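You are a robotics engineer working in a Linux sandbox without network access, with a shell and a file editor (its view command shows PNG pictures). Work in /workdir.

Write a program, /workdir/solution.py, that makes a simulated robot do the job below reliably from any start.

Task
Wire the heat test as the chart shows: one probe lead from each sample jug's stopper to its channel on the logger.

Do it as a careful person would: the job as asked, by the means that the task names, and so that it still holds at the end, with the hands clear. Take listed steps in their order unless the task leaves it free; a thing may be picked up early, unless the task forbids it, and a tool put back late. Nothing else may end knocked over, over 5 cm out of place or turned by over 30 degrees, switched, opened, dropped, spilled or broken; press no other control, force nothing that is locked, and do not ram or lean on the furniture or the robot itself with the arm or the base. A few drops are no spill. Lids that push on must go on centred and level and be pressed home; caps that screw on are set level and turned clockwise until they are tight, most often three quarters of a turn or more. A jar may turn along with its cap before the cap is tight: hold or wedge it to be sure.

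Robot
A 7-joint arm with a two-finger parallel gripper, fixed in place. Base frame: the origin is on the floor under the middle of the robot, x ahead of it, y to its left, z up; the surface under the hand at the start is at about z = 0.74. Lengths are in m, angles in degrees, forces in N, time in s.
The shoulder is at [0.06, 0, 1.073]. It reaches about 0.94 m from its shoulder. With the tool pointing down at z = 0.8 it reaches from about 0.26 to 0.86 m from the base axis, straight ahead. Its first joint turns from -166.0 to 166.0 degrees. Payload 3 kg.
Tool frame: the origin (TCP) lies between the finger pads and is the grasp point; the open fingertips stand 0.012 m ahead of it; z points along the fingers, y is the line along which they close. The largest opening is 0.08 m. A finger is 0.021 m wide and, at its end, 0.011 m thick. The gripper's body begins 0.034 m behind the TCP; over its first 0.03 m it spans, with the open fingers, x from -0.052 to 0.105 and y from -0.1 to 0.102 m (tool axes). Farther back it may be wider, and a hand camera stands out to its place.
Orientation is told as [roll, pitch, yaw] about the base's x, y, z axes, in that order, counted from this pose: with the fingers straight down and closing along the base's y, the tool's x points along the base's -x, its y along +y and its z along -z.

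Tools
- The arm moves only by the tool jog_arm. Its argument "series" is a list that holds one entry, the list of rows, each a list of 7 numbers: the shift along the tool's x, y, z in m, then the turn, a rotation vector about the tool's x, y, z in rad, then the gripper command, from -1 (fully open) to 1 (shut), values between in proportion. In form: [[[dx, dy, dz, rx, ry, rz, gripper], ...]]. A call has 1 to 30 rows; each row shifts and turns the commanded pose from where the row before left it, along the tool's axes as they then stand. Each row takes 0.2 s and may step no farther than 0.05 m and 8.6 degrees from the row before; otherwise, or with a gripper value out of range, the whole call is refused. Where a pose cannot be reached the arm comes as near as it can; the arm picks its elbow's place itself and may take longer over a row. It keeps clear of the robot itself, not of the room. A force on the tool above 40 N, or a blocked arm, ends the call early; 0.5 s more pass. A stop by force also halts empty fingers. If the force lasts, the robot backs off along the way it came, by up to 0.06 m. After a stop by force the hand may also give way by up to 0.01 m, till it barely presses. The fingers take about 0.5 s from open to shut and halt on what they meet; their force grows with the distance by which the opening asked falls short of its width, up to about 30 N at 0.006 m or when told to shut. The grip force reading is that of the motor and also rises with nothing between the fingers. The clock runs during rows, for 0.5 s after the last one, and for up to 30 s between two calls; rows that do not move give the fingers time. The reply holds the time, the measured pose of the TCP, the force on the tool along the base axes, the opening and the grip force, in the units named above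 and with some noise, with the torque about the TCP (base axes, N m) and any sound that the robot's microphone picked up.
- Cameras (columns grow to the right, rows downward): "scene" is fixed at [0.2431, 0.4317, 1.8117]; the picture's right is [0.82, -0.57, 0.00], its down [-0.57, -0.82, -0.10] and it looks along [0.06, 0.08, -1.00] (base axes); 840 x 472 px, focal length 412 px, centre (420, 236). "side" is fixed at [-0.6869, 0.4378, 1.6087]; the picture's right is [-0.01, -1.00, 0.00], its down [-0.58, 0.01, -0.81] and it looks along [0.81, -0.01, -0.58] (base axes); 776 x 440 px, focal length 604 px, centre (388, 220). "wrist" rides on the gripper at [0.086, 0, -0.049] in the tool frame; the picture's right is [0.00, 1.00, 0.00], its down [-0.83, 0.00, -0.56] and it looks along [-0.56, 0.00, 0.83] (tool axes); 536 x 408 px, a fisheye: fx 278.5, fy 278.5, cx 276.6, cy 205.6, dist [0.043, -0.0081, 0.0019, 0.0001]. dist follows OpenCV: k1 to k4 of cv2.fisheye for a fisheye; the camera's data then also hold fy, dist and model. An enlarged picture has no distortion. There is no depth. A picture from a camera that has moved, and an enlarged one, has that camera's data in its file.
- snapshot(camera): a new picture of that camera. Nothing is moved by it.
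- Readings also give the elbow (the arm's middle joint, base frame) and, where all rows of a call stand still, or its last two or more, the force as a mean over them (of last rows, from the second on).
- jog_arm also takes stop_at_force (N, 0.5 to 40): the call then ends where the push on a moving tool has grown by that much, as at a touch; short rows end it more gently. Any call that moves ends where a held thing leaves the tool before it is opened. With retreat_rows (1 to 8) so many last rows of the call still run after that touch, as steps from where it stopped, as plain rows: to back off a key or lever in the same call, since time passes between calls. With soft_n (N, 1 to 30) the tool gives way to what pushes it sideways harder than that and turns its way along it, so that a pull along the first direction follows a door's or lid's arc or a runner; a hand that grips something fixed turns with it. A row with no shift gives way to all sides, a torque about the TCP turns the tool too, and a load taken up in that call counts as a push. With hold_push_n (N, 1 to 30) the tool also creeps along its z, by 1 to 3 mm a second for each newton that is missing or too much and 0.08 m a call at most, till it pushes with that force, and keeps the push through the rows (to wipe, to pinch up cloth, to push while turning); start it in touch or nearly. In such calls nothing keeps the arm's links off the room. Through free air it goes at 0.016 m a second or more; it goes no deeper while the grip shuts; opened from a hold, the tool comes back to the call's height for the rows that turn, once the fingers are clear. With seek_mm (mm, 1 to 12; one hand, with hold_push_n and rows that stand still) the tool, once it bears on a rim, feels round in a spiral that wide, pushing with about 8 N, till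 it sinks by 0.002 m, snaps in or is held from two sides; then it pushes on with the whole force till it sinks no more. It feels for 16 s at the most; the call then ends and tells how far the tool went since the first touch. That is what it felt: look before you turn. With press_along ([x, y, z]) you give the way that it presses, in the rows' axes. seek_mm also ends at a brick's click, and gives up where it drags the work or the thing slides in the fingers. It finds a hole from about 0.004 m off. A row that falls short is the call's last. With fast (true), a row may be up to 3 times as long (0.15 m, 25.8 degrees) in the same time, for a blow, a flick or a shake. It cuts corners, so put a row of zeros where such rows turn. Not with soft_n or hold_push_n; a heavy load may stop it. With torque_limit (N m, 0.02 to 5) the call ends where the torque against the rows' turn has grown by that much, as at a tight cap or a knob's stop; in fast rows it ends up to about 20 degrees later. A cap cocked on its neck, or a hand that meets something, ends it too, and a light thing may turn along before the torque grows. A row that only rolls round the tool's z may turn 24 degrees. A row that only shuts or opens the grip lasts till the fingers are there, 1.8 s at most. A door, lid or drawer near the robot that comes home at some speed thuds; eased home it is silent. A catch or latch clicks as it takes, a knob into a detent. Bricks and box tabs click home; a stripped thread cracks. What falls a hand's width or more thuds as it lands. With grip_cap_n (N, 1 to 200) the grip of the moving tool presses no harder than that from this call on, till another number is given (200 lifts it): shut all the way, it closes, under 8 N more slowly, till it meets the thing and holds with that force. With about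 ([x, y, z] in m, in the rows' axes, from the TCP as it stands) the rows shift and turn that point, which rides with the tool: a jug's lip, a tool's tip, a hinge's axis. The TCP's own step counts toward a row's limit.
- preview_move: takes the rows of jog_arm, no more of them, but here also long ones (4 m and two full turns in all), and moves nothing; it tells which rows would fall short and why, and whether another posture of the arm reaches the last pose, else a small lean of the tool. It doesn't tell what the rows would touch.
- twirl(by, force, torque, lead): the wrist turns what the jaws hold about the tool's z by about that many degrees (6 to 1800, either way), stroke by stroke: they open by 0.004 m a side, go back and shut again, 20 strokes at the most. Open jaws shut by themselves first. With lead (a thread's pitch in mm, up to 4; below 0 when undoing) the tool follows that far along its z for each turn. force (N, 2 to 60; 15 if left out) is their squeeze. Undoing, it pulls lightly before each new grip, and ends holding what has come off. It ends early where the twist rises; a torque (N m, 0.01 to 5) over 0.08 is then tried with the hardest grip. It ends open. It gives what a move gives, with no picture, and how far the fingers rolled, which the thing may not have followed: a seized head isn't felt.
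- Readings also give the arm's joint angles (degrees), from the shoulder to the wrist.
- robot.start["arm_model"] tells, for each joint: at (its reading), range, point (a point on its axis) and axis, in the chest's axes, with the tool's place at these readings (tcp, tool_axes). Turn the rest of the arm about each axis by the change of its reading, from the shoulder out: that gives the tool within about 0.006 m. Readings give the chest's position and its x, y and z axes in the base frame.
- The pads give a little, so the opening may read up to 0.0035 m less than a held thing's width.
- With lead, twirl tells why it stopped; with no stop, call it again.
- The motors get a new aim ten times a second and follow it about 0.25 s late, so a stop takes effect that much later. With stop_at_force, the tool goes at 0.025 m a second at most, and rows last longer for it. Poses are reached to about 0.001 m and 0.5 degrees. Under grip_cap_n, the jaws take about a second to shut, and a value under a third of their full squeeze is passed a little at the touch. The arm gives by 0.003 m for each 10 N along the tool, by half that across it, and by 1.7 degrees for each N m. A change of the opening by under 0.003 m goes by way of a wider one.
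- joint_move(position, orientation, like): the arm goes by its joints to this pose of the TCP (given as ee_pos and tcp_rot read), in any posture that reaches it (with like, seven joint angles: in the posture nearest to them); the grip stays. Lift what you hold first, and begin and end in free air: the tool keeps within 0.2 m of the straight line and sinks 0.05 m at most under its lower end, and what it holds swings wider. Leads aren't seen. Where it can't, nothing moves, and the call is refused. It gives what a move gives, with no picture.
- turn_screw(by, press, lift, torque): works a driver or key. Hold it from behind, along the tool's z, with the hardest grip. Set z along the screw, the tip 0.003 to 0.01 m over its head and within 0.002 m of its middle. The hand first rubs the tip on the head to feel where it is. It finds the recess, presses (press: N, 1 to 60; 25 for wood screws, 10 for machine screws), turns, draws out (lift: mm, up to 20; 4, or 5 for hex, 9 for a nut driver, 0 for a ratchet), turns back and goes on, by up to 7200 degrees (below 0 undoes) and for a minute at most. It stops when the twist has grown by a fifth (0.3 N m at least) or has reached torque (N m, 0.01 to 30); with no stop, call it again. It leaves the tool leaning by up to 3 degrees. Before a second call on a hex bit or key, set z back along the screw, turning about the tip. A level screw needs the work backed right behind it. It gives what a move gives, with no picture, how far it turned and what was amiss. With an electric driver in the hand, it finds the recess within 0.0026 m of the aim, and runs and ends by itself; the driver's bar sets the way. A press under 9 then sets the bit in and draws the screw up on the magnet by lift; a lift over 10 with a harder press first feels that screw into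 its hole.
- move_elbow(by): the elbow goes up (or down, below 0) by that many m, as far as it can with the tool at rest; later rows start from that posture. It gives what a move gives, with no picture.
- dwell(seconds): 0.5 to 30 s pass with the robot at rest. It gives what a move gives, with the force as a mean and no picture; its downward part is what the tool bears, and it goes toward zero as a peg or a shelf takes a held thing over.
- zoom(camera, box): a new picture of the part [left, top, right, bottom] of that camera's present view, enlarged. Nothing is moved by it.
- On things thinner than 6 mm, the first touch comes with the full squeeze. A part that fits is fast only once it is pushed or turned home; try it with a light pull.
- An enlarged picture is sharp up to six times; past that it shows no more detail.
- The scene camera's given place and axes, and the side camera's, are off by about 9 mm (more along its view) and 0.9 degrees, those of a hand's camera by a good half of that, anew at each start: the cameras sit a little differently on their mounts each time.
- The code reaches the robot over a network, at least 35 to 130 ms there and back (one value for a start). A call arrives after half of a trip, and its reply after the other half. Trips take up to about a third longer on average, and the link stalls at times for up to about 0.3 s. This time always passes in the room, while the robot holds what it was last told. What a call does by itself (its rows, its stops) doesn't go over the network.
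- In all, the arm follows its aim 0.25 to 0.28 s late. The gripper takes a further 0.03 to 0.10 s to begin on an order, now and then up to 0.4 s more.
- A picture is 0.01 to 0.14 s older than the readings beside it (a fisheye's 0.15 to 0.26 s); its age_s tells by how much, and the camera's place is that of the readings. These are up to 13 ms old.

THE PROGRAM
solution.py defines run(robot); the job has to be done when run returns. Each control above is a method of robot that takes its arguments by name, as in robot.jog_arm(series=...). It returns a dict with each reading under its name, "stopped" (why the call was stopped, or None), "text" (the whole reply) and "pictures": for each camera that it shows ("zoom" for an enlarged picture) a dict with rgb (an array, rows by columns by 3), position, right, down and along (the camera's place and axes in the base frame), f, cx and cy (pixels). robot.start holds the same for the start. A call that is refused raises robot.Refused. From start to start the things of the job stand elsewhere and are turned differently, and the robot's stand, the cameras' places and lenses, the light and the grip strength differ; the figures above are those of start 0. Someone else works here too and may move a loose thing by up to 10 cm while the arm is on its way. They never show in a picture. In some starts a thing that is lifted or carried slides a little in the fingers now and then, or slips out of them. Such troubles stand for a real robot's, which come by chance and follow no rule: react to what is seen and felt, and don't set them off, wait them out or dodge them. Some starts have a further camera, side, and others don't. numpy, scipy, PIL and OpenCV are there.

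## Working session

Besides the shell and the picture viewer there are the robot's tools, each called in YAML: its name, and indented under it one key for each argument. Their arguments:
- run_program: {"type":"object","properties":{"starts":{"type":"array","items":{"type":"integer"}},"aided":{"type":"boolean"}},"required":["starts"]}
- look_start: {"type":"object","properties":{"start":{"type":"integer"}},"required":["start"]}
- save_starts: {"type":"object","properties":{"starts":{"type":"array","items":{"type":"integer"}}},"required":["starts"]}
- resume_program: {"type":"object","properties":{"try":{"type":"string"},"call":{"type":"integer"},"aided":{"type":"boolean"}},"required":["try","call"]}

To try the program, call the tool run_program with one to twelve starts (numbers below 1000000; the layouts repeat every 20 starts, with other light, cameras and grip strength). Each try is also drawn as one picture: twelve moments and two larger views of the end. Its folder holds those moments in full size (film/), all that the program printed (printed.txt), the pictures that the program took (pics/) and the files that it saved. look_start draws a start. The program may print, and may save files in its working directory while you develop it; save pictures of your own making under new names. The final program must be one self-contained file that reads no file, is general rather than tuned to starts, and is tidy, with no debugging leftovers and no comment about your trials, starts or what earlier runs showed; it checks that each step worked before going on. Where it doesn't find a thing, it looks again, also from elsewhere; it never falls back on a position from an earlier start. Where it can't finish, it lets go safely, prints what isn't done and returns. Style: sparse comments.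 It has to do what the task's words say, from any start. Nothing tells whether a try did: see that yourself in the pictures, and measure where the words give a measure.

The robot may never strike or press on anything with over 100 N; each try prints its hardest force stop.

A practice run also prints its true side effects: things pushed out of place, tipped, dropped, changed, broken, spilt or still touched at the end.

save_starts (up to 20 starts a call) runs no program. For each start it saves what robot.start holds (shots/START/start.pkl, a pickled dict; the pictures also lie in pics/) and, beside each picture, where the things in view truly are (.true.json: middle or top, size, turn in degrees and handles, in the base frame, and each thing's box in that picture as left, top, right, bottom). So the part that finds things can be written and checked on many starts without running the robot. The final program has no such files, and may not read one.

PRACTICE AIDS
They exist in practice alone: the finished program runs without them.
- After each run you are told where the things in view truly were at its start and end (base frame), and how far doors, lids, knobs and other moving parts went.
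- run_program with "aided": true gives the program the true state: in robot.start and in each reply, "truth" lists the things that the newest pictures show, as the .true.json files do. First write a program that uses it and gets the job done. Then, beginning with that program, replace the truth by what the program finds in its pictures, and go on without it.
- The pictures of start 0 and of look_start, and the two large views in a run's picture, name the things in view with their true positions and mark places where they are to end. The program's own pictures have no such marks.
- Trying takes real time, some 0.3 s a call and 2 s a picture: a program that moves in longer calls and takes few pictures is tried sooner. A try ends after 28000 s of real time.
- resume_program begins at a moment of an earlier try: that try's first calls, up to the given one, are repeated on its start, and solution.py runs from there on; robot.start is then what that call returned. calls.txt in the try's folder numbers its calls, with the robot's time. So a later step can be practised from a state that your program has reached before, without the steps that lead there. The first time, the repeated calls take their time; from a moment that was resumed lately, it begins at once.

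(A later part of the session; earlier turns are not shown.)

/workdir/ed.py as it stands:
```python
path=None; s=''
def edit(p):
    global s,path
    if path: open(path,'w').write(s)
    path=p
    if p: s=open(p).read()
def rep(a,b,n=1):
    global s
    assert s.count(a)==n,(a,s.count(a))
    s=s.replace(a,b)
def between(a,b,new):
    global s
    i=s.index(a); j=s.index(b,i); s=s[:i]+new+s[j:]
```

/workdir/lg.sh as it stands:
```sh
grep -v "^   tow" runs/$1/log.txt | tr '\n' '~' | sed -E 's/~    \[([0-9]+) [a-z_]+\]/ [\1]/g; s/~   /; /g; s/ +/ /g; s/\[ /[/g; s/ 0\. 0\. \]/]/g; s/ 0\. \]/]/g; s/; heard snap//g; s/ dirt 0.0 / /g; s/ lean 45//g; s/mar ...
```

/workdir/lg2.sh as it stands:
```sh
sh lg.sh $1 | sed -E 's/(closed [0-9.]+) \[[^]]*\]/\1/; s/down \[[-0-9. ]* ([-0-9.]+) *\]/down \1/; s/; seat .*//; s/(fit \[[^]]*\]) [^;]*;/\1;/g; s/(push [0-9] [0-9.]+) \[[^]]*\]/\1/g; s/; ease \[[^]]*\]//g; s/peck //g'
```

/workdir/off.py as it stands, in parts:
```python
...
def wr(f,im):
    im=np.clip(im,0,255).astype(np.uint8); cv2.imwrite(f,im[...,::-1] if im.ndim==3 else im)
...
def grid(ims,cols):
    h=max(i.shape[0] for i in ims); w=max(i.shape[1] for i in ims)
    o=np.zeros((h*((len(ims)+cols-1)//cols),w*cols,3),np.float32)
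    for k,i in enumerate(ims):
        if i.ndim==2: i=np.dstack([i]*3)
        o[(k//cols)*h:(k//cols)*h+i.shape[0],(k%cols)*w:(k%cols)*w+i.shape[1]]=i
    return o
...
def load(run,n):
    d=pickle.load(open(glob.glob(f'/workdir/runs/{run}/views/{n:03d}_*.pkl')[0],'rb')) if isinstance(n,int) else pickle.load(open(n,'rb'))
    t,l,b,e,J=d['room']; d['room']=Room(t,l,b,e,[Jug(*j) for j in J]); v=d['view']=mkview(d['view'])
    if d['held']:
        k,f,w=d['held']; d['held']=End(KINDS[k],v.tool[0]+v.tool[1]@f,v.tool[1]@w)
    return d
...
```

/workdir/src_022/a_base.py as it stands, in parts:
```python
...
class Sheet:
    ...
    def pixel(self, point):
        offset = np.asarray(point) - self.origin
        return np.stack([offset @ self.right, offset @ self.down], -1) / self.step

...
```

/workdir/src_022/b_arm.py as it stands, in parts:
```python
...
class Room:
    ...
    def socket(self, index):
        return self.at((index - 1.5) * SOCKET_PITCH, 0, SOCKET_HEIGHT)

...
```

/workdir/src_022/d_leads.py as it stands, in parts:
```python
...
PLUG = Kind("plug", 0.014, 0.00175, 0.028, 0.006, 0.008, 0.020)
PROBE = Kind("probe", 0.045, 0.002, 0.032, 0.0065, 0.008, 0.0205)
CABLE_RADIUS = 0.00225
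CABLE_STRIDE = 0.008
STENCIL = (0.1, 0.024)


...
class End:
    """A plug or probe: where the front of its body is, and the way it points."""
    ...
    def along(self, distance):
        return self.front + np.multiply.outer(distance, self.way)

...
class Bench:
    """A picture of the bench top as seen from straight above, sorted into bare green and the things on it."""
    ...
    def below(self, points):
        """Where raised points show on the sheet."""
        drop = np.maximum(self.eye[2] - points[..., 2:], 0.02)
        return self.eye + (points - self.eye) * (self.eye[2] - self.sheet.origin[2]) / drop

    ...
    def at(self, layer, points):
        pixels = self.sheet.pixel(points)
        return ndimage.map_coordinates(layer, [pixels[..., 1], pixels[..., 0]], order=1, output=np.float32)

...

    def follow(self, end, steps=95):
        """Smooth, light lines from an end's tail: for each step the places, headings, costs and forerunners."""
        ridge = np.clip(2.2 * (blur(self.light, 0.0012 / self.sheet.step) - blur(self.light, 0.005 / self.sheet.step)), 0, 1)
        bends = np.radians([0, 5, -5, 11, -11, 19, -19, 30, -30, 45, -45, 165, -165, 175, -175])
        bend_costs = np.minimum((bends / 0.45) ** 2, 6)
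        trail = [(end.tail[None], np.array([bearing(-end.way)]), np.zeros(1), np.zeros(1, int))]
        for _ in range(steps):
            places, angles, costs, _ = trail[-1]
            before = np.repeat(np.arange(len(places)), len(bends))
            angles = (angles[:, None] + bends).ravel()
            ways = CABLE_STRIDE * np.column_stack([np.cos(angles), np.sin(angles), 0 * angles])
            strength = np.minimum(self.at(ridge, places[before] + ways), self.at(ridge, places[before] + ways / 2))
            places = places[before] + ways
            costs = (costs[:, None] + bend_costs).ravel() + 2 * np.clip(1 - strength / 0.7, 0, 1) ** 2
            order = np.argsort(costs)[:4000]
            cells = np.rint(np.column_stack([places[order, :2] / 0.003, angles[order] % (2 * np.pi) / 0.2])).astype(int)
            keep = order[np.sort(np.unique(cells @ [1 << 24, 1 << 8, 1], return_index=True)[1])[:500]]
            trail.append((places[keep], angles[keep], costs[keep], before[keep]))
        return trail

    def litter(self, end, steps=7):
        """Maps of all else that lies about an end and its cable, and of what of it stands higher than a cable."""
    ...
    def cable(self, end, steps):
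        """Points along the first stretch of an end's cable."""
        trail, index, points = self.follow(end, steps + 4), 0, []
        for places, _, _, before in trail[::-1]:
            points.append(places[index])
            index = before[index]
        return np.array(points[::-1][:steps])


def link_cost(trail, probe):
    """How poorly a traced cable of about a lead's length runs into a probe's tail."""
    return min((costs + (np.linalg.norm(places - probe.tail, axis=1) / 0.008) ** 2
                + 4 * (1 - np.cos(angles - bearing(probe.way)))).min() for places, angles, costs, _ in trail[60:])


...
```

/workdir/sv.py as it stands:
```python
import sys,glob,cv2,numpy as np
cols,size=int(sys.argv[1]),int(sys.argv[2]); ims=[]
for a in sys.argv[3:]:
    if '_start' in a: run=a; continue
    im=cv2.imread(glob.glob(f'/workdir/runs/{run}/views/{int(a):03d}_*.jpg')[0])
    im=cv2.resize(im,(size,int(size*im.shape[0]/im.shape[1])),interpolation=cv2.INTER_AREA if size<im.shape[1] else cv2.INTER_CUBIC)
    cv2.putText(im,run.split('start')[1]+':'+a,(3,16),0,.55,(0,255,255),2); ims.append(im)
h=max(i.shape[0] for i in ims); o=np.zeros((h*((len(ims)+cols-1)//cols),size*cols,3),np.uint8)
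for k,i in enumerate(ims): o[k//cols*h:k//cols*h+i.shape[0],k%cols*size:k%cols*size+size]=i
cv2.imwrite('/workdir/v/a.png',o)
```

```bash
cd /workdir; sh lg2.sh 023_start6 | tail -n +6 | cut -c1-330 | head -40; echo; sh lg2.sh 023_start0 | tail -n +4| cut -c1-330
```

```text
# 296.0 plug 3 [0.04 -0.095] 98 0.76 cost 0.4 [28]; refit 0.74 ; skew 40; pinch firm open 0.042; down 0.4; closed 0.0106 [29]; m[-32.69 3.83] [30]; m[-36.41 0.21]; socket [0. 0.2]; 0 0 F 6.1; push 1 13.9 [31] [32]
# 383.2 plug 2 [-0.016 -0.048] -30 0.74 cost 0.3 [33]; refit 0.69 ; skew 5; pinch firm open 0.025; down 0.9; closed 0.0106 [34]; m[-36.65 -0.16] [35]; m[-36.85 -0.19]; socket [-0. 0.1]; 0 0 F 6.2; push 1 13.5 [36] [37]
# 471.8 probe 2 [-0.088 -0.253] -68 0.78 cost -0.3 [38]; refit 0.87 ; skew 0; pinch firm open 0.024; down 0.4; closed 0.0116 [39]; m[-33.94 0.14]; FUMBLE at [-0.338 0.055 0.366] [40]
Not yet: the end has slipped out of the fingers.; recover 0.0002 [-0.356 0.046 0.316] [41] [42] [43] [44] [45] [46] [47] [48] [49]
# 584.0 probe 3 [0.044 -0.146] 97 0.78 cost -0.1 [50]; refit 0.87 ; skew 15; pinch firm open 0.029; down 0.7; closed 0.0116 [51]; m[-32.97 0.83] [52] [53]; m[-33.65 -0.3 44.31 0.88] [1.87 2.59 0.8 ]; fit [-0.2 -0.6 -0.9]; 0 0 F 6.9; push 1 44.4 [54] [55] [56] [57] [58] [59] [60] [61] [62]
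# 717.8 probe 1 [-0.145 -0.144] -86 0.82 cost -0.3 [63]; refit 0.87 ; skew 0; pinch firm open 0.024; down 0.4; closed 0.0115 [64]; m[-32.97 0.61] [65] [66]; m[-33.43 0.01 44.83 0.13] [1.92 2.61 0.83]; fit [0.1 -0.4 -0.4]; 0 0 F 7.3; push 1 44.3 [67] [68] [69] [70] [71] [72] [73] [74] [75]
# 844.7 probe 4 [0.209 -0.205] 130 0.84 cost 0.4 [76]; refit 0.86 ; skew 40; pinch firm open 0.043; down 0.5; closed 0.0116 [77]; m[-32.57 1.22]; FUMBLE at [0.075 -0.039 0.246]; heard thud
Not yet: the lead has slipped out of the fingers.; recover 0.0 [-0.036 0.025 0.307] [78] [79] [80] [81] [82] [83]; moved probe 2 [-0.087 -0.253] [0.083 -0.052] 0.64; moved probe 4 [0.209 -0.204] [0.108 -0.047] 0.69
# 927.8 probe 2 [0.083 -0.052] -225 0.64 cost 5.1 [84]; refit 0.72 ; skew 160; pinch (25, 0.002) open 0.029 dirt 1.0; down 3.1; closed 0.0028; laid at [0.074 -0.159] 90 [85] [86] [87] [88] [89] [90]; moved probe 2 [0.074 -0.159] [0.059 -0.15 ] 0.79; moved probe 4 [0.108 -0.047] [-0.229 0.024] 0.46
# 1001.7 probe 2 [0.059 -0.15 ] 108 0.79 cost 0.0 [91]; refit 0.86 ; skew 20; pinch firm open 0.031; down 0.5; closed 0.0114 [92]; m[-33.37 0.48] [93] [94]; m[-33.55 -0.19 44.62 -0.18] [1.99 2.31 0.81]; fit [-0.1 -0.5 -0.4]; 0 0 F 7.3; push 1 44.2 [95] [96] [97]
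# 1112.1 probe 4 [-0.229 0.024] 15 0.4 cost 4.3; drag [-0.195 -0.056] [-0.194 -0.236]; pinch (-104, 0.00225) open 0.022; down 1.6; closed 0.0011 [98] [99] [100]
# 1168.2 probe 4 [-0.23 0.026] 34 0.55 cost 6.3; drag [-0.106 -0.051] [-0.059 -0.225]; pinch (-168, 0.00225) open 0.042; down 1.9; closed 0.0018 [101] [102] [103]
# 1229.8 probe 4 [-0.233 0.03 ] 29 0.49 cost 5.6; drag [-0.142 -0.066] [-0.1 -0.22]; pinch (-152, 0.00225) open 0.036; down 1.7; closed 0.0023 [104] [105] [106] [107] [108] [109]; drag [0.061 -0.098] [0.102 -0.167]; pinch (-388, 0.00225) open 0.039; down [-0.9 1. 3.9]; closed 0.0002 [-0.9 1.3 4.3]
Not yet: the fingers missed the lead.; recover 0.0002 [0.06 -0.097 0.02 ] [110] [111] [112] [113] [114] [115]; drag [0.076 -0.095] [0.116 -0.164]; pinch (-404, 0.00225) open 0.039; down 3.5; closed 0.0
Not yet: the fingers missed the lead.; recover 0.0 [0.075 -0.094 0.02 ] [116] [117] [118] [119] [120] [121]; drag [0.045 -0.101] [0.085 -0.17 ]; pinch (-372, 0.00225) open 0.027; down 1.7; closed 0.0026 [122] [123] [124]
# 1518.3 probe 4 [-0.225 0.023] 12 0.41 cost 5.7; drag [-0.123 -0.076] [-0.081 -0.23 ]; pinch (-168, 0.00225) open 0.042; down 1.4; closed 0.0031 [125] [126] [127] [128] [129] [130]; drag [0.026 -0.094] [0.097 -0.164]; pinch (-388, 0.00225) open 0.035; down [-0.9 0.9 4. ]; closed 0.0025 [0.5 2.1 5.8] [131] [132] [133] [134] [135
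Not yet: the fingers missed the lead.; recover 0.0008 [0.074 -0.102 0.018] [137] [138] [139] [140] [141] [142]; drag [0.058 -0.103] [0.074 -0.161]; pinch (-644, 0.00225) open 0.019; down 1.5; closed 0.0001
Not yet: the fingers missed the lead.; recover 0.0001 [0.059 -0.104 0.017] [143] [144] [145] [146] [147] [148]; drag [0.088 -0.1 ] [0.088 -0.16 ]; pinch (-596, 0.00225) open 0.039; down 1.7; closed 0.0027 [149] [150] [151] [152] [153] [154]; drag [0.04 -0.087] [0.04 -0.167]; pinch (-372, 0.00225) open 0.039; down [0.1 0.6 1.6]; 
# 2104.2 probe 4 [-0.225 0.023] 15 0.43 cost 5.5; drag [-0.149 -0.06 ] [-0.112 -0.196]; pinch (-136, 0.00225) open 0.042; down 1.3; closed 0.0012 [170] [171] [172] [173] [174] [175]; drag [-0.026 -0.102] [-0.083 -0.159]; pinch (-468, 0.00225) open 0.039; down [1.1 -0.1 1.7]; closed 0.0027 [0.9 -0.3 1.6] [176] [177] [178]; drag [
# 2286.2 probe 4 [-0.225 0.024] 20 0.4 cost 4.9; drag [-0.138 -0.073] [-0.101 -0.208]; pinch (-152, 0.00225) open 0.024; down 1.5; closed 0.0019 [182] [183] [184]
# 2338.1 probe 4 [-0.226 0.023] 17 0.46 cost 5.1; drag [-0.14 -0.075] [-0.104 -0.21 ]; pinch (-152, 0.00225) open 0.029; down 1.5; closed 0.0024 [185] [186] [187] [188] [189] [190]; drag [0.016 -0.075] [-0.034 -0.162]; pinch (-564, 0.00225) open 0.031; down [1. 0.1 1.2]; closed 0.0044 [0.7 -0. 0.7] [191] [192] [193]
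# 2472.2 probe 4 [-0.233 0.027] 37 0.35 cost 4.9; drag [-0.131 -0.082] [-0.095 -0.217]; pinch (-168, 0.00225) open 0.022; down 1.3; closed 0.0022 [194] [195] [196] [197] [198] [199]; drag [0.097 -0.102] [0.097 -0.162]; pinch (-644, 0.00225) open 0.022; down [0. -0.2 1.4]; closed 0.0011 [-0.1 -0.2 1.3] [200] [201] [202] [203] [20
Not yet: the fingers missed the lead.; recover 0.0004 [0.081 -0.137 0.017] [206] [207] [208] [209] [210] [211]; drag [0.104 -0.118] [0.134 -0.17 ]; pinch (-644, 0.00225) open 0.022; down 1.2; closed 0.0013 [212] [213] [214]
# 2737.8 probe 4 [-0.232 0.028] 40 0.37 cost 5.3; drag [-0.138 -0.069] [-0.102 -0.204]; pinch (-152, 0.00225) open 0.034; down 1.1; closed 0.0017 [215] [216] [217]
# 2790.2 probe 4 [-0.232 0.028] 39 0.42 cost 4.9; drag [-0.129 -0.076] [-0.093 -0.211]; pinch (-168, 0.00225) open 0.022; down 1.3; closed 0.002 [218] [219] [220]
# 2847.3 probe 4 [-0.231 0.028] 39 0.41 cost 5.0; drag [-0.128 -0.058] [-0.092 -0.193]; pinch (-152, 0.00225) open 0.027; down 1.4; closed 0.0019 [221] [222] [223]
# 2902.0 probe 4 [-0.23 0.027] 39 0.49 cost 5.4; drag [-0.128 -0.058] [-0.092 -0.193]; pinch (-152, 0.00225) open 0.036; down 1.4; closed 0.0019 [224] [225] [226]
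# 2960.9 probe 4 [-0.23 0.027] 39 0.51 cost 5.1; drag [-0.124 -0.072] [-0.082 -0.226]; pinch (-168, 0.00225) open 0.026; down 1.2; closed 0.0014 [227] [228] [229]
# 3016.7 probe 4 [-0.234 0.027] 36 0.37 cost 5.4; drag [-0.12 -0.084] [-0.079 -0.239]; pinch (-184, 0.00225) open 0.029; down 1.4; closed 0.0031 [230] [231] [232] [233] [234] [235]; drag [0.127 -0.1 ] [0.127 -0.16 ]; pinch (-644, 0.00225) open 0.022; down [0.8 0.1 1.2]; closed 0.0015 [0.7 0.1 1.2] [236] [237] [238]
# 3150.5 probe 4 [-0.23 0.028] 39 0.51 cost 5.4; drag [-0.115 -0.087] [-0.073 -0.241]; pinch (-184, 0.00225) open 0.027; down 1.5; closed 0.0025 [239] [240] [241]
# 3209.0 probe 4 [-0.229 0.026] 39 0.5 cost 5.0; drag [-0.117 -0.071] [-0.075 -0.225]; pinch (-168, 0.00225) open 0.024; down 1.6; closed 0.0024 [242] [243] [244]
# 3268.4 probe 4 [-0.23 0.027] 39 0.51 cost 5.0; drag [-0.114 -0.063] [-0.072 -0.217]; pinch (-168, 0.00225) open 0.024; down 0.3; closed 0.0016 [245] [246] [247]
# 3328.1 probe 4 [-0.23 0.027] 39 0.48 cost 5.4; drag [-0.117 -0.069] [-0.075 -0.223]; pinch (-168, 0.00225) open 0.031; down 1.5; closed 0.0028 [248] [249] [250]
# 3386.1 probe 4 [-0.227 0.023] 40 0.47 cost 5.0; drag [-0.12 -0.057] [-0.078 -0.211]; pinch (-152, 0.00225) open 0.027; down 1.7; closed 0.0015 [251] [252] [253]
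# 3443.5 probe 4 [-0.23 0.027] 40 0.47 cost 5.4; drag [-0.113 -0.086] [-0.071 -0.241]; pinch (-184, 0.00225) open 0.027; down 1.7; closed 0.0026
Not done: the probe for channel 4 isn't in.; wall 5566 cpu 365

# 198.7 plug 2 [-0.097 -0.168] -86 0.77 cost -0.3 [24]; refit 0.77 ; skew 0; pinch firm open 0.023; down -0.; closed 0.0104 [25]; m[-36.62 0.22]; FUMBLE at [-0.019 -0.06 0.046]
Not yet: the end has slipped out of the fingers.; recover 0.0 [-0.019 -0.043 0.046] [26] [27]; moved plug 2 [-0.098 -0.168] [-0.01 -0.05] 0.73
# 266.0 plug 3 [0.05 -0.202] 88 0.76 cost -0.3 [28]; refit 0.78 ; skew 0; pinch firm open 0.023; down 0.3; closed 0.0105 [29]; m[-36.09 1.21] [30]; m[-37.96 -1.32]; socket [-0.8 0.1]; 0 0 F 6.1; push 1 13.5 [31] [32]
# 359.4 plug 2 [-0.01 -0.05] -19 0.74 cost 0.4 [33]; refit 0.74 ; skew 0; pinch firm open 0.023; down 0.6; closed 0.0106 [34]; m[-37.17 -0.45] [35]; m[-36.5 0.31]; socket [-0.6]; 0 0 F 6.1; push 1 13.4 [36] [37]
# 424.5 probe 2 [-0.09 -0.219] -85 0.79 cost -0.3 [38]; refit 0.86 ; skew 0; pinch firm open 0.024; down 0.1; closed 0.0113 [39]; m[-34.06 0.02]; FUMBLE at [-0.345 0.006 0.368] [40]
Not yet: the end has slipped out of the fingers.; recover 0.0 [-0.36 -0.002 0.317] [41] [42] [43]; moved probe 1 [-0.162 -0.119] [-0.16 -0.103] 0.69; moved probe 2 [-0.09 -0.218] [-0.24 -0.05] 0.68
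# 500.1 probe 3 [0.039 -0.257] 92 0.8 cost -0.3 [44]; refit 0.86 ; skew 0; pinch firm open 0.024; down 0.4; closed 0.0117 [45]; m[-34.09 0.25] [46] [47]; m[-35.1 -1.05 44.42 0.54] [1.65 2.3 0.82]; fit [-0.8 0. 0.7]; 0 0 F 6.7; push 1 44.4 [48] [49]; moved probe 4 [0.063 -0.118] [0.064 -0.098] 0.73
# 592.6 probe 4 [0.064 -0.098] 101 0.73 cost 3.0 [50]; refit 0.88 ; skew 130; pinch (-16, 0.0065) open 0.053; down 1.2; closed 0.0112; laid at [0.058 -0.159] 90 [51] [52]; moved probe 4 [0.058 -0.159] [0.042 -0.155] 0.79
# 642.5 probe 4 [0.042 -0.155] 129 0.79 cost 0.5 [53]; refit 0.85 ; skew 45; pinch firm open 0.047; down 0.9; closed 0.0115 [54]; m[-27.01 7.4] [55] [56]; m[-35.21 -1.08 43.38 1.15] [1.81 2.48 0.78]; fit [-1.1 -0.4 -1.1]; 0 0 F 6.7; push 1 44.3 [57] [58]
# 740.6 probe 2 [-0.241 -0.05 ] -177 0.52 cost 3.2 [59]; refit 0.86 ; skew 170; pinch (-16, 0.0065) raised open 0.027 dirt 0.1; down 1.6; closed 0.0116; laid at [-0.254 -0.167] -90 [60] [61]; moved probe 2 [-0.254 -0.167] [-0.242 -0.186] 0.65
# 816.6 probe 1 [-0.16 -0.103] -12 0.61 cost 0.5 [62]; refit 0.8 COVERED ; skew 0; drag [-0.169 -0.143] [-0.113 -0.2 ]; pinch (-56, 0.00225) open 0.022; down 0.8; closed 0.0019 [63] [64]; moved probe 1 [-0.16 -0.105] [-0.104 -0.159] 0.79
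# 868.9 probe 1 [-0.104 -0.159] -9 0.79 cost -0.3 [65]; refit 0.87 ; skew 0; pinch firm open 0.024; down 0.7; closed 0.0111 [66]; m[-34.67 -0.68]; FUMBLE at [0.02 -0.032 0.286]; heard thud
Not yet: the lead has slipped out of the fingers.; recover 0.0 [0.068 -0.009 0.339] [67] [68]; moved probe 1 [-0.105 -0.16 ] [0.011 -0.034] 0.56; moved probe 2 [-0.242 -0.186] [-0.228 -0.176] 0.61
# 940.5 probe 2 [-0.228 -0.176] -35 0.61 cost 3.0 [69]; refit 0.86 ; skew 0; pinch (-16, 0.0065) raised open 0.024 dirt 0.1; down 0.1; closed 0.0119; laid at [-0.302 -0.167] -30 [70] [71]
# 994.0 probe 1 [0.011 -0.034] -84 0.56 cost 5.6; drag [-0.161 -0.156] [-0.335 -0.11 ]; pinch (-232, 0.00225) open 0.022; down 1.; closed 0.0017 [72] [73]; moved probe 1 [0.011 -0.034] [-0.142 -0.102] 0.65
# 1041.9 probe 2 [-0.305 -0.171] -50 0.55 cost 3.0 [74]; refit 0.86 ; skew 0; pinch (-16, 0.0065) raised open 0.024 dirt 0.1; down -0.3; closed 0.0117; laid at [-0.23 -0.183] -45 [75] [76]
# 1089.2 probe 1 [-0.132 -0.095] -163 0.68 cost 2.5 [77]; refit 0.83 ; skew 175; pinch (-23, 0.0065) open 0.026; down 0.4; closed 0.0118; laid at [-0.11 -0.159] -90 [78] [79]
# 1153.0 probe 1 [-0.114 -0.152] -76 0.73 cost -0.3 [80]; refit 0.86 ; skew 0; pinch firm open 0.024; down -0.; closed 0.0117 [81]; m[-34.88 -0.61] [82] [83]; m[-31.97 1.43 48.15 0.44] [1.56 2.28 0.84]; fit [1.9 0.8 3.6]; 0 0 F 6.4; push 1 44.0 [84] [85]; moved probe 2 [-0.231 -0.184] [-0.21 -0.181] 0.73
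# 1255.0 probe 2 [-0.21 -0.181] -123 0.73 cost 0.6 [86]; refit 0.85 ; skew 35; pinch firm open 0.039; down 2.5; closed 0.0115; laid at [-0.206 -0.191] -90 [87] [88]
# 1289.5 probe 2 [-0.208 -0.19 ] -93 0.71 cost 2.8 [89]; refit 0.87 ; skew 180; pinch (-9, 0.0065) open 0.019; down -0.1; closed 0.0116; laid at [-0.206 -0.207] -90 [90] [91]
# 1334.0 probe 2 [-0.208 -0.207] -90 0.72 cost 1.8 [92]; refit 0.85 ; skew 35; pinch firm open 0.034; down -0.2; closed 0.0117 [93]; m[-34.54 -0.57] [94] [95]; m[-33.66 0.01 45.92 -0.11] [1.6 2.03 0.81]; fit [0.4 0.2 1.8]; 0 0 F 6.2; push 1 44.2 [96]
All leads are wired as the chart shows.; wall 2461 cpu 126
```

View /workdir/runs/023_start6/film.png

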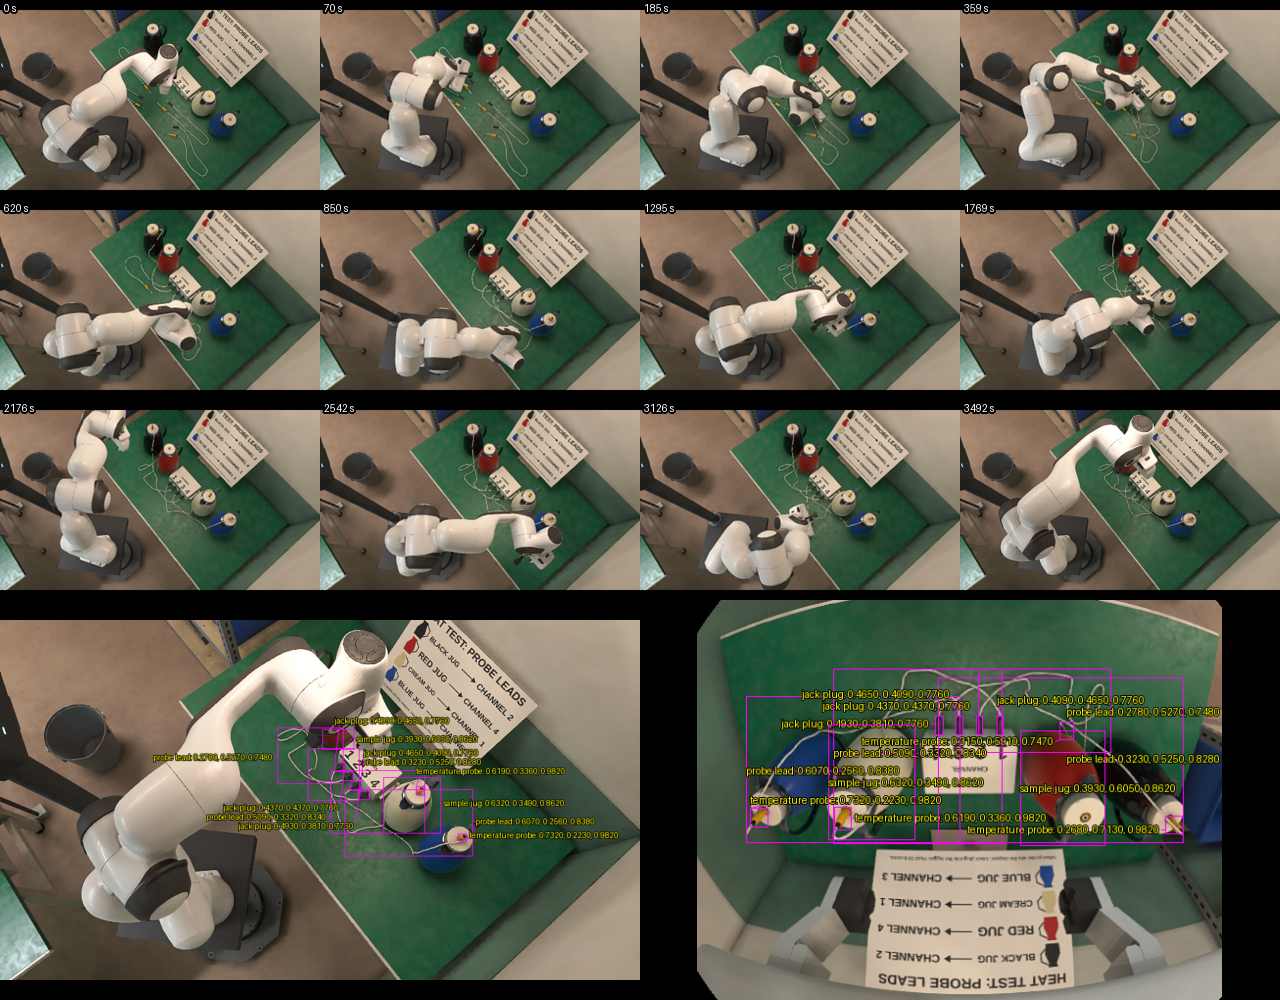

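```bash
cd /workdir; sh lg2.sh 023_start2 | grep -A9 "FUMBLE at \[-0.3" | sed -E 's/( \[[0-9]+\]){3,}( \[[0-9]+\])/ ..\2/g' | cut -c1-300 | head -12; echo;  sh lg2.sh 023_start12 | grep -A9 -E "FUMBLE at \[-?0.3" | sed -E 's/( \[[0-9]+\]){3,}( \[[0-9]+\])/ ..\2/g' | cut -c1-420 | head -12; python - <<'E'
import cv2, numpy as np
ims=[cv2.imread(f'/workdir/runs/023_start{n}/film.png')[600:,690:1230] for n in (2,12)]
cv2.imwrite('/workdir/v/a.png', cv2.resize(np.hstack(ims),None,fx=1.3,fy=1.3))
E
```

```text
# 438.2 probe 2 [-0.114 -0.25 ] -70 0.75 cost -0.3 [38]; refit 0.84 ; skew 0; pinch firm open 0.024; down 1.6; closed 0.0115 [39]; m[-33.67 0.59]; FUMBLE at [-0.331 0.033 0.369] [40]
Not yet: the stopper's hole can't be seen.; recover 0.0 [-0.331 0.033 0.369] .. [49]
# 546.6 probe 3 [0.141 -0.254] 81 0.82 cost -0.3 [50]; refit 0.86 ; skew 0; pinch firm open 0.024; down 1.2; closed 0.0115 [51]; m[-33.51 1.09] [52] [53]; m[-33.43 0.67 46.16 -0.32] [1.52 1.77 0.78]; fit [0.9 0.1 0.8]; 0 0 F 5.7; push 1 44.3 .. [62]; moved probe 4 [0.099 -0.11 ] [0.102 -0.081] 0.7
# 669.1 probe 1 [-0.075 -0.151] -84 0.76 cost -0.3 [63]; refit 0.86 ; skew 0; pinch firm open 0.024; down 1.6; closed 0.0116 [64]; m[-33.65 0.57] [65] [66]; m[-34.44 -0.34 45.41 -1.36] [1.48 1.67 0.79]; fit [-0. 0.3 1.3]; 0 0 F 7.7; push 1 43.9 .. [75]
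# 806.4 probe 4 [0.101 -0.08 ] 97 0.67 cost 3.5 [76]; refit 0.86 ; skew 135; drag [0.143 -0.074] [0.107 -0.21 ]; pinch (-56, 0.00225) open 0.035; down 4.3; closed 0.0028 .. [85]; moved probe 4 [0.103 -0.081] [0.077 -0.232] 0.8
# 905.5 probe 4 [0.077 -0.232] -219 0.8 cost 0.7 [86]; refit 0.83 ; skew 45; pinch firm open 0.047; down 0.7; closed 0.0114 [87]; m[-33.88 0.72]; FUMBLE at [-0.047 -0.016 0.273]; heard thud
Not yet: the lead has slipped out of the fingers.; recover 0.0 [-0.111 0.009 0.35 ] .. [96]; moved probe 2 [-0.114 -0.25 ] [-0.041 -0.011] 0.52; moved probe 4 [0.079 -0.23 ] [0.003 -0.015] 0.5
# 999.7 probe 4 [0.003 -0.015] -61 0.5 cost 4.5; drag [-0.048 -0.097] [-0.089 -0.252]; pinch (-120, 0.00225) open 0.022; down 1.6; closed 0.0019 .. [104]
# 1072.1 probe 4 [-0.003 -0.014] -45 0.48 cost 4.4; drag [-0.035 -0.075] [-0.035 -0.235]; pinch (-88, 0.00225) open 0.024; down 4.5; closed 0.0021 .. [110]; moved probe 2 [-0.041 -0.011] [-0.041 -0.032] 0.56; moved probe 4 [-0.003 -0.014] [-0.027 -0.039] 0.56
# 1142.2 probe 2 [-0.041 -0.032] 133 0.56 cost 4.9; drag [-0.048 -0.105] [-0.222 -0.151]; pinch (-152, 0.00225) open 0.024; down 0.5; closed 0.0024 .. [116]

# 583.5 probe 2 [-0.164 -0.213] -65 0.68 cost -0.3 [44]; refit 0.85 ; skew 0; pinch firm open 0.024; down 1.9; closed 0.0114 [45]; m[-32.93 1.21]; FUMBLE at [-0.335 0.02 0.371]; heard thud, thud [46]
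Not yet: the end has slipped out of the fingers.; recover 0.0 [-0.353 0.009 0.321] .. [52]
# 680.4 probe 3 [0.042 -0.243] 65 0.76 cost -0.3 [53]; refit 0.87 ; skew 0; pinch firm open 0.024; down 1.8; closed 0.0113 [54]; m[-33.3 1.41] [55] [56]; m[-34.38 0.42 44.68 0.27] [1.33 1.8 0.75]; fit [0.3 -0.1 -1.8]; 0 0 T 0.3; -1 0 T -0.7; 1 0 T -0.3; -2 0 T -0.8; 2 0 T 0.0 [57] [58]; m[-34.02 0.32 45.18 -0.08] [1.43 1.86 0.75]; fit [0.2 0.2 -0.3]; 0 0 F 6.4; push 1 44.4 .. [64]
# 864.1 probe 4 [0.107 -0.109] 115 0.66 cost 2.6 [65]; refit 0.85 ; skew 155; pinch (-16, 0.0065) open 0.034; down 1.7; closed 0.0115; laid at [0.114 -0.135] 75 .. [71]
# 946.9 probe 1 [-0.11 -0.099] -105 0.67 cost 3.8 [72]; refit 0.76 COVERED ; skew 48; drag [-0.249 -0.134] [-0.348 -0.233]; pinch (-168, 0.00225) open 0.022; down 2.; closed 0.0
Not yet: the fingers missed the lead.; recover 0.0 [-0.249 -0.133 0.018] .. [78]
# 1019.2 probe 4 [0.114 -0.138] 75 0.76 cost -0.3 [79]; refit 0.86 ; skew 0; pinch firm open 0.024; down 1.1; closed 0.0111 [80]; m[-32.17 2.07] [81] [82]; m[-34.16 0.23 46.32 -0.08] [1.57 1.7 0.78]; fit [0.3 1. 1.9]; 0 0 F 6.8; push 1 44.3 .. [88]
# 1142.4 probe 1 [-0.11 -0.099] -105 0.68 cost 5.0; drag [-0.234 -0.127] [-0.303 -0.248]; pinch (-152, 0.00225) open 0.027; down 2.1; closed 0.0009
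Not yet: the fingers missed the lead.; recover 0.0009 [-0.233 -0.127 0.018] .. [94]
# 1217.3 probe 1 [-0.11 -0.099] -105 0.68 cost 5.1; drag [-0.259 -0.144] [-0.358 -0.244]; pinch (-184, 0.00225) open 0.022; down 0.5; closed 0.0014 .. [100]; moved probe 2 [-0.163 -0.212] [-0.226 -0.145] 0.68
```

```bash
cd /workdir; grep -E "^    \[(4[0-9]|5[0-2]) " runs/023_start12/log.txt | tr -d '\n'; python sv.py 3 536 023_start2 40 41 023_start6 41 46 023_start12 47 49
```

```text
    [40 inspect]    [41 inspect]    [42 jug_views]    [43 bench_views]    [44 look_closer]    [45 inspect]    [46 line_up]    [47 jug_views]    [48 bench_views]    [49 bench_views]    [50 bench_views]    [51 bench_views]    [52 bench_views]
```

View /workdir/v/a.png

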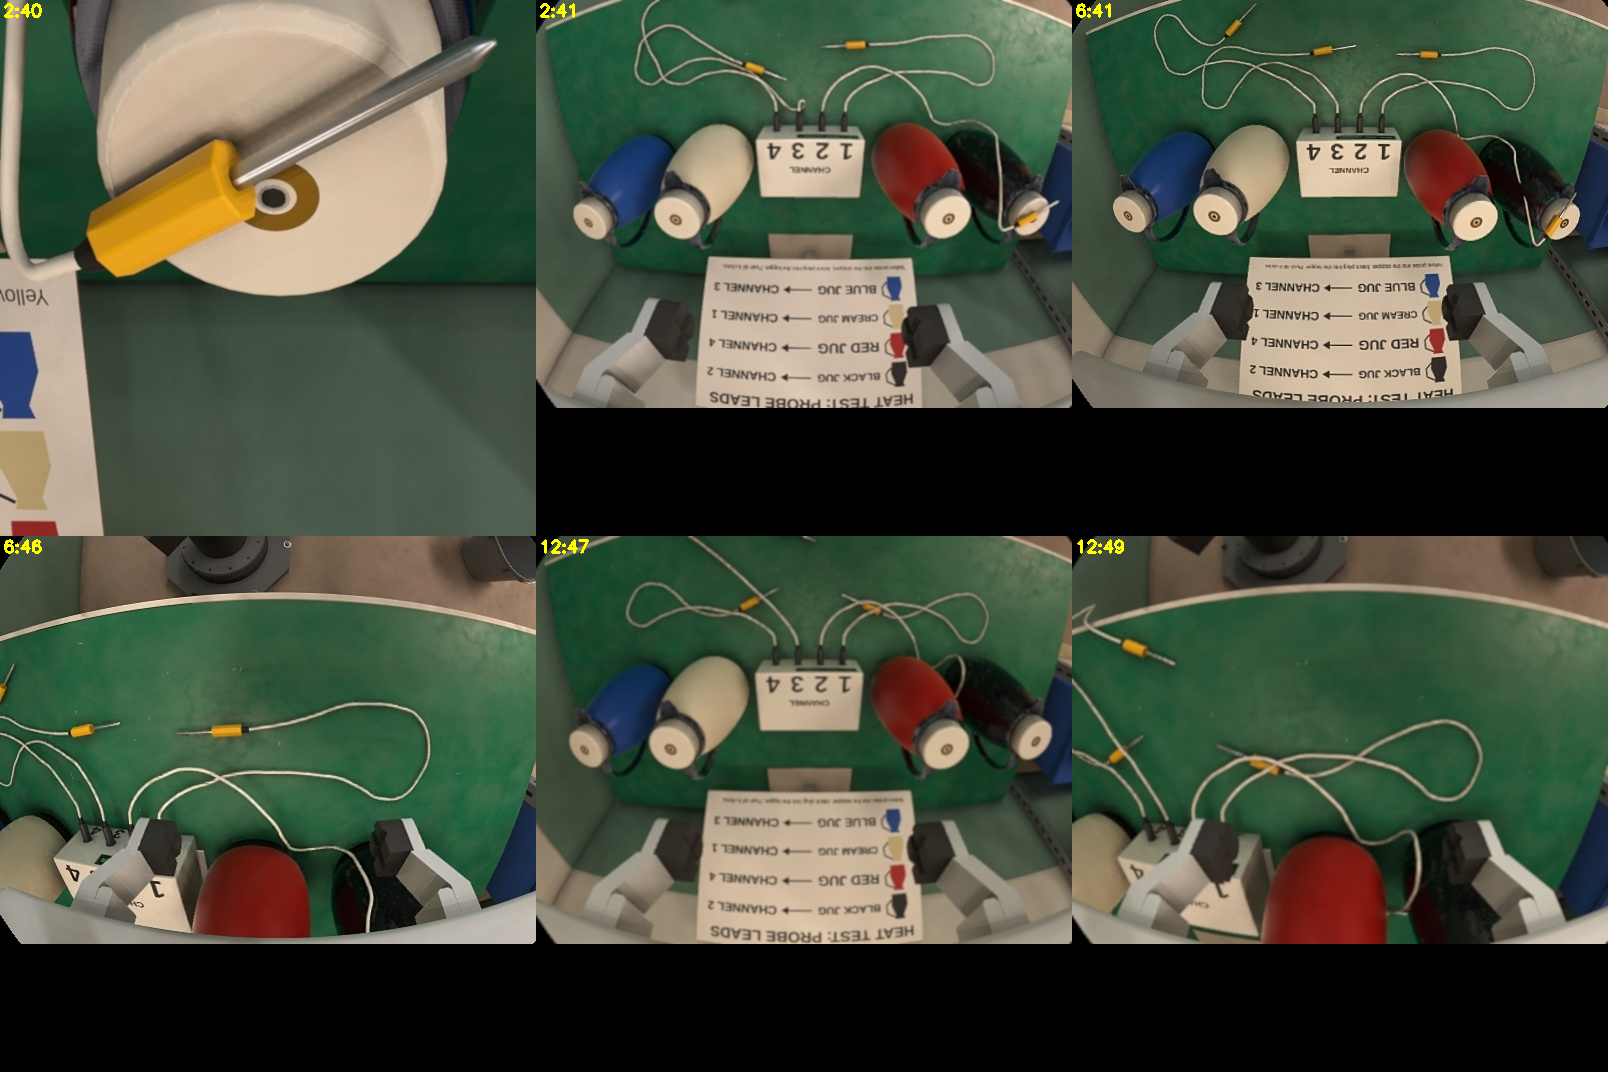

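```bash
cd /workdir; cat off.py; grep -n "litter(\|\.cable(\|cable_pinches(\|drag_goal(\|self.drag(" src/*.py | cut -c1-170; for r in 0 2 6 12; do echo $r; grep -E "FUMBLE|bench_views|^#" runs/023_start$r/log.txt | awk '/FUMBLE/{print "  before",b,$0; f=1} /bench_views/{if(!p){b=$1; if(f){print "  after",$1; f=0}}; p=1} !/bench_views/{p=0}'; done
```

```text
import glob,pickle,json,time
for f in sorted(glob.glob('/workdir/src/[a-y]_*.py')): exec(compile(open(f).read(),f,'exec'))
np.set_printoptions(precision=4,suppress=True,linewidth=170)
def wr(f,im):
    im=np.clip(im,0,255).astype(np.uint8); cv2.imwrite(f,im[...,::-1] if im.ndim==3 else im)
def mkview(d,mount=None):
    v=View.__new__(View); v.__dict__.update(d); v.rgb=v.rgb.astype(np.float32)
    if mount is not None: v.remount(mount)
    return v
def survey(s):
    d=pickle.load(open(f'/workdir/runs/{"012" if s<10 else "013"}_start{s}/survey.pkl','rb'))
    t,l,b,j=d['room']; room=Room(t,l,b,[Jug(h) for h in j])
    return {k:mkview(v,d['mount']) for k,v in d['views'].items()},room,d
def truth(s):
    T={}
    for f in glob.glob(f'/workdir/shots/{s}/pics/*.true.json'):
        for t in json.load(open(f))['things']: T[(t['name'],tuple(t['centre']))]=t
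    return list(T.values())
def grid(ims,cols):
    h=max(i.shape[0] for i in ims); w=max(i.shape[1] for i in ims)
    o=np.zeros((h*((len(ims)+cols-1)//cols),w*cols,3),np.float32)
    for k,i in enumerate(ims):
        if i.ndim==2: i=np.dstack([i]*3)
        o[(k//cols)*h:(k//cols)*h+i.shape[0],(k%cols)*w:(k%cols)*w+i.shape[1]]=i
    return o
KINDS={'plug':PLUG,'probe':PROBE}
def load(run,n):
    d=pickle.load(open(glob.glob(f'/workdir/runs/{run}/views/{n:03d}_*.pkl')[0],'rb')) if isinstance(n,int) else pickle.load(open(n,'rb'))
    t,l,b,e,J=d['room']; d['room']=Room(t,l,b,e,[Jug(*j) for j in J]); v=d['view']=mkview(d['view'])
    if d['held']:
        k,f,w=d['held']; d['held']=End(KINDS[k],v.tool[0]+v.tool[1]@f,v.tool[1]@w)
    return d
def files(run,tag): return sorted(glob.glob(f'/workdir/runs/{run}/views/*_{tag}.pkl'))
src/d_leads.py:176:    def litter(self, end, steps=7):
src/d_leads.py:179:        for line, width in (([end.along(end.kind.pin), end.front], 0.008), ([end.tail, *self.cable(end, steps)], 0.011)):
src/e_hold.py:89:    kind, litter, found = end.kind, bench.litter(end), []
src/e_hold.py:104:def cable_pinches(end, bench, hand, tried, far):
src/e_hold.py:107:    points, litter = bench.cable(end, steps), bench.litter(end, steps)
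src/e_hold.py:121:def drag_goal(pinch, spot, slack, bench, hand):
src/e_hold.py:145:    low, tall = (bench.at(layer, points) for layer in bench.litter(lying))
src/f_job.py:221:                options += cable_pinches(end, end.bench, self.hand, lead.tried[end.kind], far=False)
src/f_job.py:253:            cables = [option for option in cable_pinches(sharp, end.bench, hand, tried, far=False) if option.dirt < 0.5]
src/f_job.py:348:        hand, goal = self.hand, drag_goal(pinch, spot, slack, bench, self.hand)
src/f_job.py:364:        pinch = self.hover(cable_pinches(end, self.bench, self.hand, lead.tried[kind], far=True))
src/f_job.py:366:        self.drag(pinch, pinch.place, 0.0, self.bench)
src/f_job.py:530:                self.drag(pinch, end.middle, -pinch.handle.along - end.kind.body / 2, end.bench)
0
  before [23    FUMBLE at [-0.019 -0.06   0.046]
  after [27
  before [37    FUMBLE at [-0.345  0.006  0.368]
  after [42
  before [64    FUMBLE at [ 0.02  -0.032  0.286]
  after [68
2
  before [23    FUMBLE at [-0.02  -0.059  0.048]
  after [27
  before [37    FUMBLE at [-0.331  0.033  0.369]
  after [45
  before [81    FUMBLE at [-0.047 -0.016  0.273]
  after [92
6
  before [23    FUMBLE at [-0.02  -0.059  0.045]
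  after [27
  before [37    FUMBLE at [-0.338  0.055  0.366]
  after [45
  before [71    FUMBLE at [ 0.075 -0.039  0.246]
  after [82
12
  before [29    FUMBLE at [-0.021 -0.059  0.047]
  after [33
  before [43    FUMBLE at [-0.335  0.02   0.371]
  after [48
  before [103    FUMBLE at [-0.294 -0.107  0.314]
  after [111
```

```bash
cd /workdir; python - <<'E'
from ed import *
edit('src/d_leads.py')
rep('''CABLE_STRIDE = 0.008
''','''CABLE_STRIDE = 0.008
CABLE_LENGTH = 0.62
''')
rep('''    def follow(self, end, steps=95):
        """Smooth, light lines from an end's tail: for each step the places, headings, costs and forerunners."""
''','''    def follow(self, end, steps=95, gains=None):
        """Smooth, light lines from an end's tail: for each step the places, headings, costs and forerunners.

        With a map of gains, a line earns by each step, and so may not double back.
        """
''')
rep('''        bends = np.radians([0, 5, -5, 11, -11, 19, -19, 30, -30, 45, -45, 165, -165, 175, -175])
''','''        bends = np.radians([0, 5, -5, 11, -11, 19, -19, 30, -30, 45, -45] + [165, -165, 175, -175] * (gains is None))
''')
rep('''            order = np.argsort(costs)[:4000]
''','''            if gains is not None:
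                costs -= self.at(gains, places)
            order = np.argsort(costs)[:4000]
''')
rep('''    def litter(self, end, steps=7):
        """Maps of all else that lies about an end and its cable, and of what of it stands higher than a cable."""
        own, step = np.zeros(self.sheet.shape, np.uint8), self.sheet.step
        for line, width in (([end.along(end.kind.pin), end.front], 0.008), ([end.tail, *self.cable(end, steps)], 0.011)):
''','''    def litter(self, end, cable=None):
        """Maps of all else that lies about an end and its cable, and of what of it stands higher than a cable."""
        own, step = np.zeros(self.sheet.shape, np.uint8), self.sheet.step
        cable = self.cable(end, 7) if cable is None else cable
        for line, width in (([end.along(end.kind.pin), end.front], 0.008), ([end.tail, *cable], 0.011)):
''')
between('''        trail, index, points = self.follow(end, steps + 4), 0, []''','''def link_cost''','''        return best_line(self.follow(end, steps + 4))[:steps]

    def strayed_cable(self, end, before):
        """Points along an end's cable as far as it is seen; what lay there before already is more likely another's."""
        old = 0 * self.light if before is None else np.clip(2 * ndimage.maximum_filter(before.light, 5), 0, 1)
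        trail = self.follow(end, int(CABLE_LENGTH / CABLE_STRIDE), 0.4 * (1 - old) * self.on_bench)
        return best_line(trail[:np.argmin([costs[0] for _, _, costs, _ in trail]) + 1])


def best_line(trail):
    index, points = 0, []
    for places, _, _, before in trail[::-1]:
        points.append(places[index])
        index = before[index]
    return np.array(points[::-1])


''')
edit(None)
E
cat > t17.py <<'E'
from off import *
import sys
cases=[('023_start0',37,42,1),('023_start0',64,68,0),('023_start2',37,45,1),('023_start2',81,92,3),('023_start6',37,45,1),('023_start6',71,82,3),('023_start12',43,48,1),('023_start12',103,111,0)]
ims=[]
for run,a,b,ch in cases:
    A,B=load(run,a),load(run,b); room=B['room']
    mk=lambda d:Bench(d['view'],room,room.at(0,-0.12,0),1.2,0.46,0.001)
    be,af=mk(A),mk(B)
    home=End(PLUG,room.socket(ch),room.back)
    end=End(PLUG,af.below(home.tail)+home.front-home.tail,home.way)
    t=time.time(); pts=af.strayed_cable(end,be); print(run,b,len(pts),round(time.time()-t,1))
    im=af.colours.copy()*(0.6+0.4*af.on_bench[...,None])
    for p in af.sheet.pixel(pts): cv2.circle(im,tuple(np.rint(p).astype(int)),2,(255,0,255),-1)
    ims.append(im[90:420,170:1030])
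wr('v/a.png',grid(ims,2))
# lead lengths
for s in (40,41,43,45):
    d=load(f'022_start{s}',13); room=d['room']; b=Bench(d['view'],room,room.at(0,-0.12,0),1.2,0.46,0.001); out=[]
    for ends,ch,_ in d['leads']:
        pl,pr=End(PLUG,*ends['plug']),End(PROBE,*ends['probe']); tr=b.follow(pl)
        c=[(costs+(np.linalg.norm(places-pr.tail,axis=1)/0.008)**2).min() for places,angles,costs,_ in tr]
        out.append((int(np.argmin(c[50:])+50),round(min(c[50:]))))
    print(s,out)
E
python t17.py
```

```text
023_start0 42 78 0.2
023_start0 68 78 0.2
023_start2 45 49 0.3
023_start2 92 35 0.2
023_start6 45 32 0.2
023_start6 82 76 0.2
023_start12 48 35 0.2
023_start12 111 78 0.3
40 [(61, 22), (76, 29), (81, 6), (77, 6)]
41 [(80, 6), (53, 17), (75, 28), (80, 7)]
43 [(80, 5), (80, 6), (80, 6), (78, 34)]
45 [(81, 7), (69, 15), (73, 29), (80, 5)]
```

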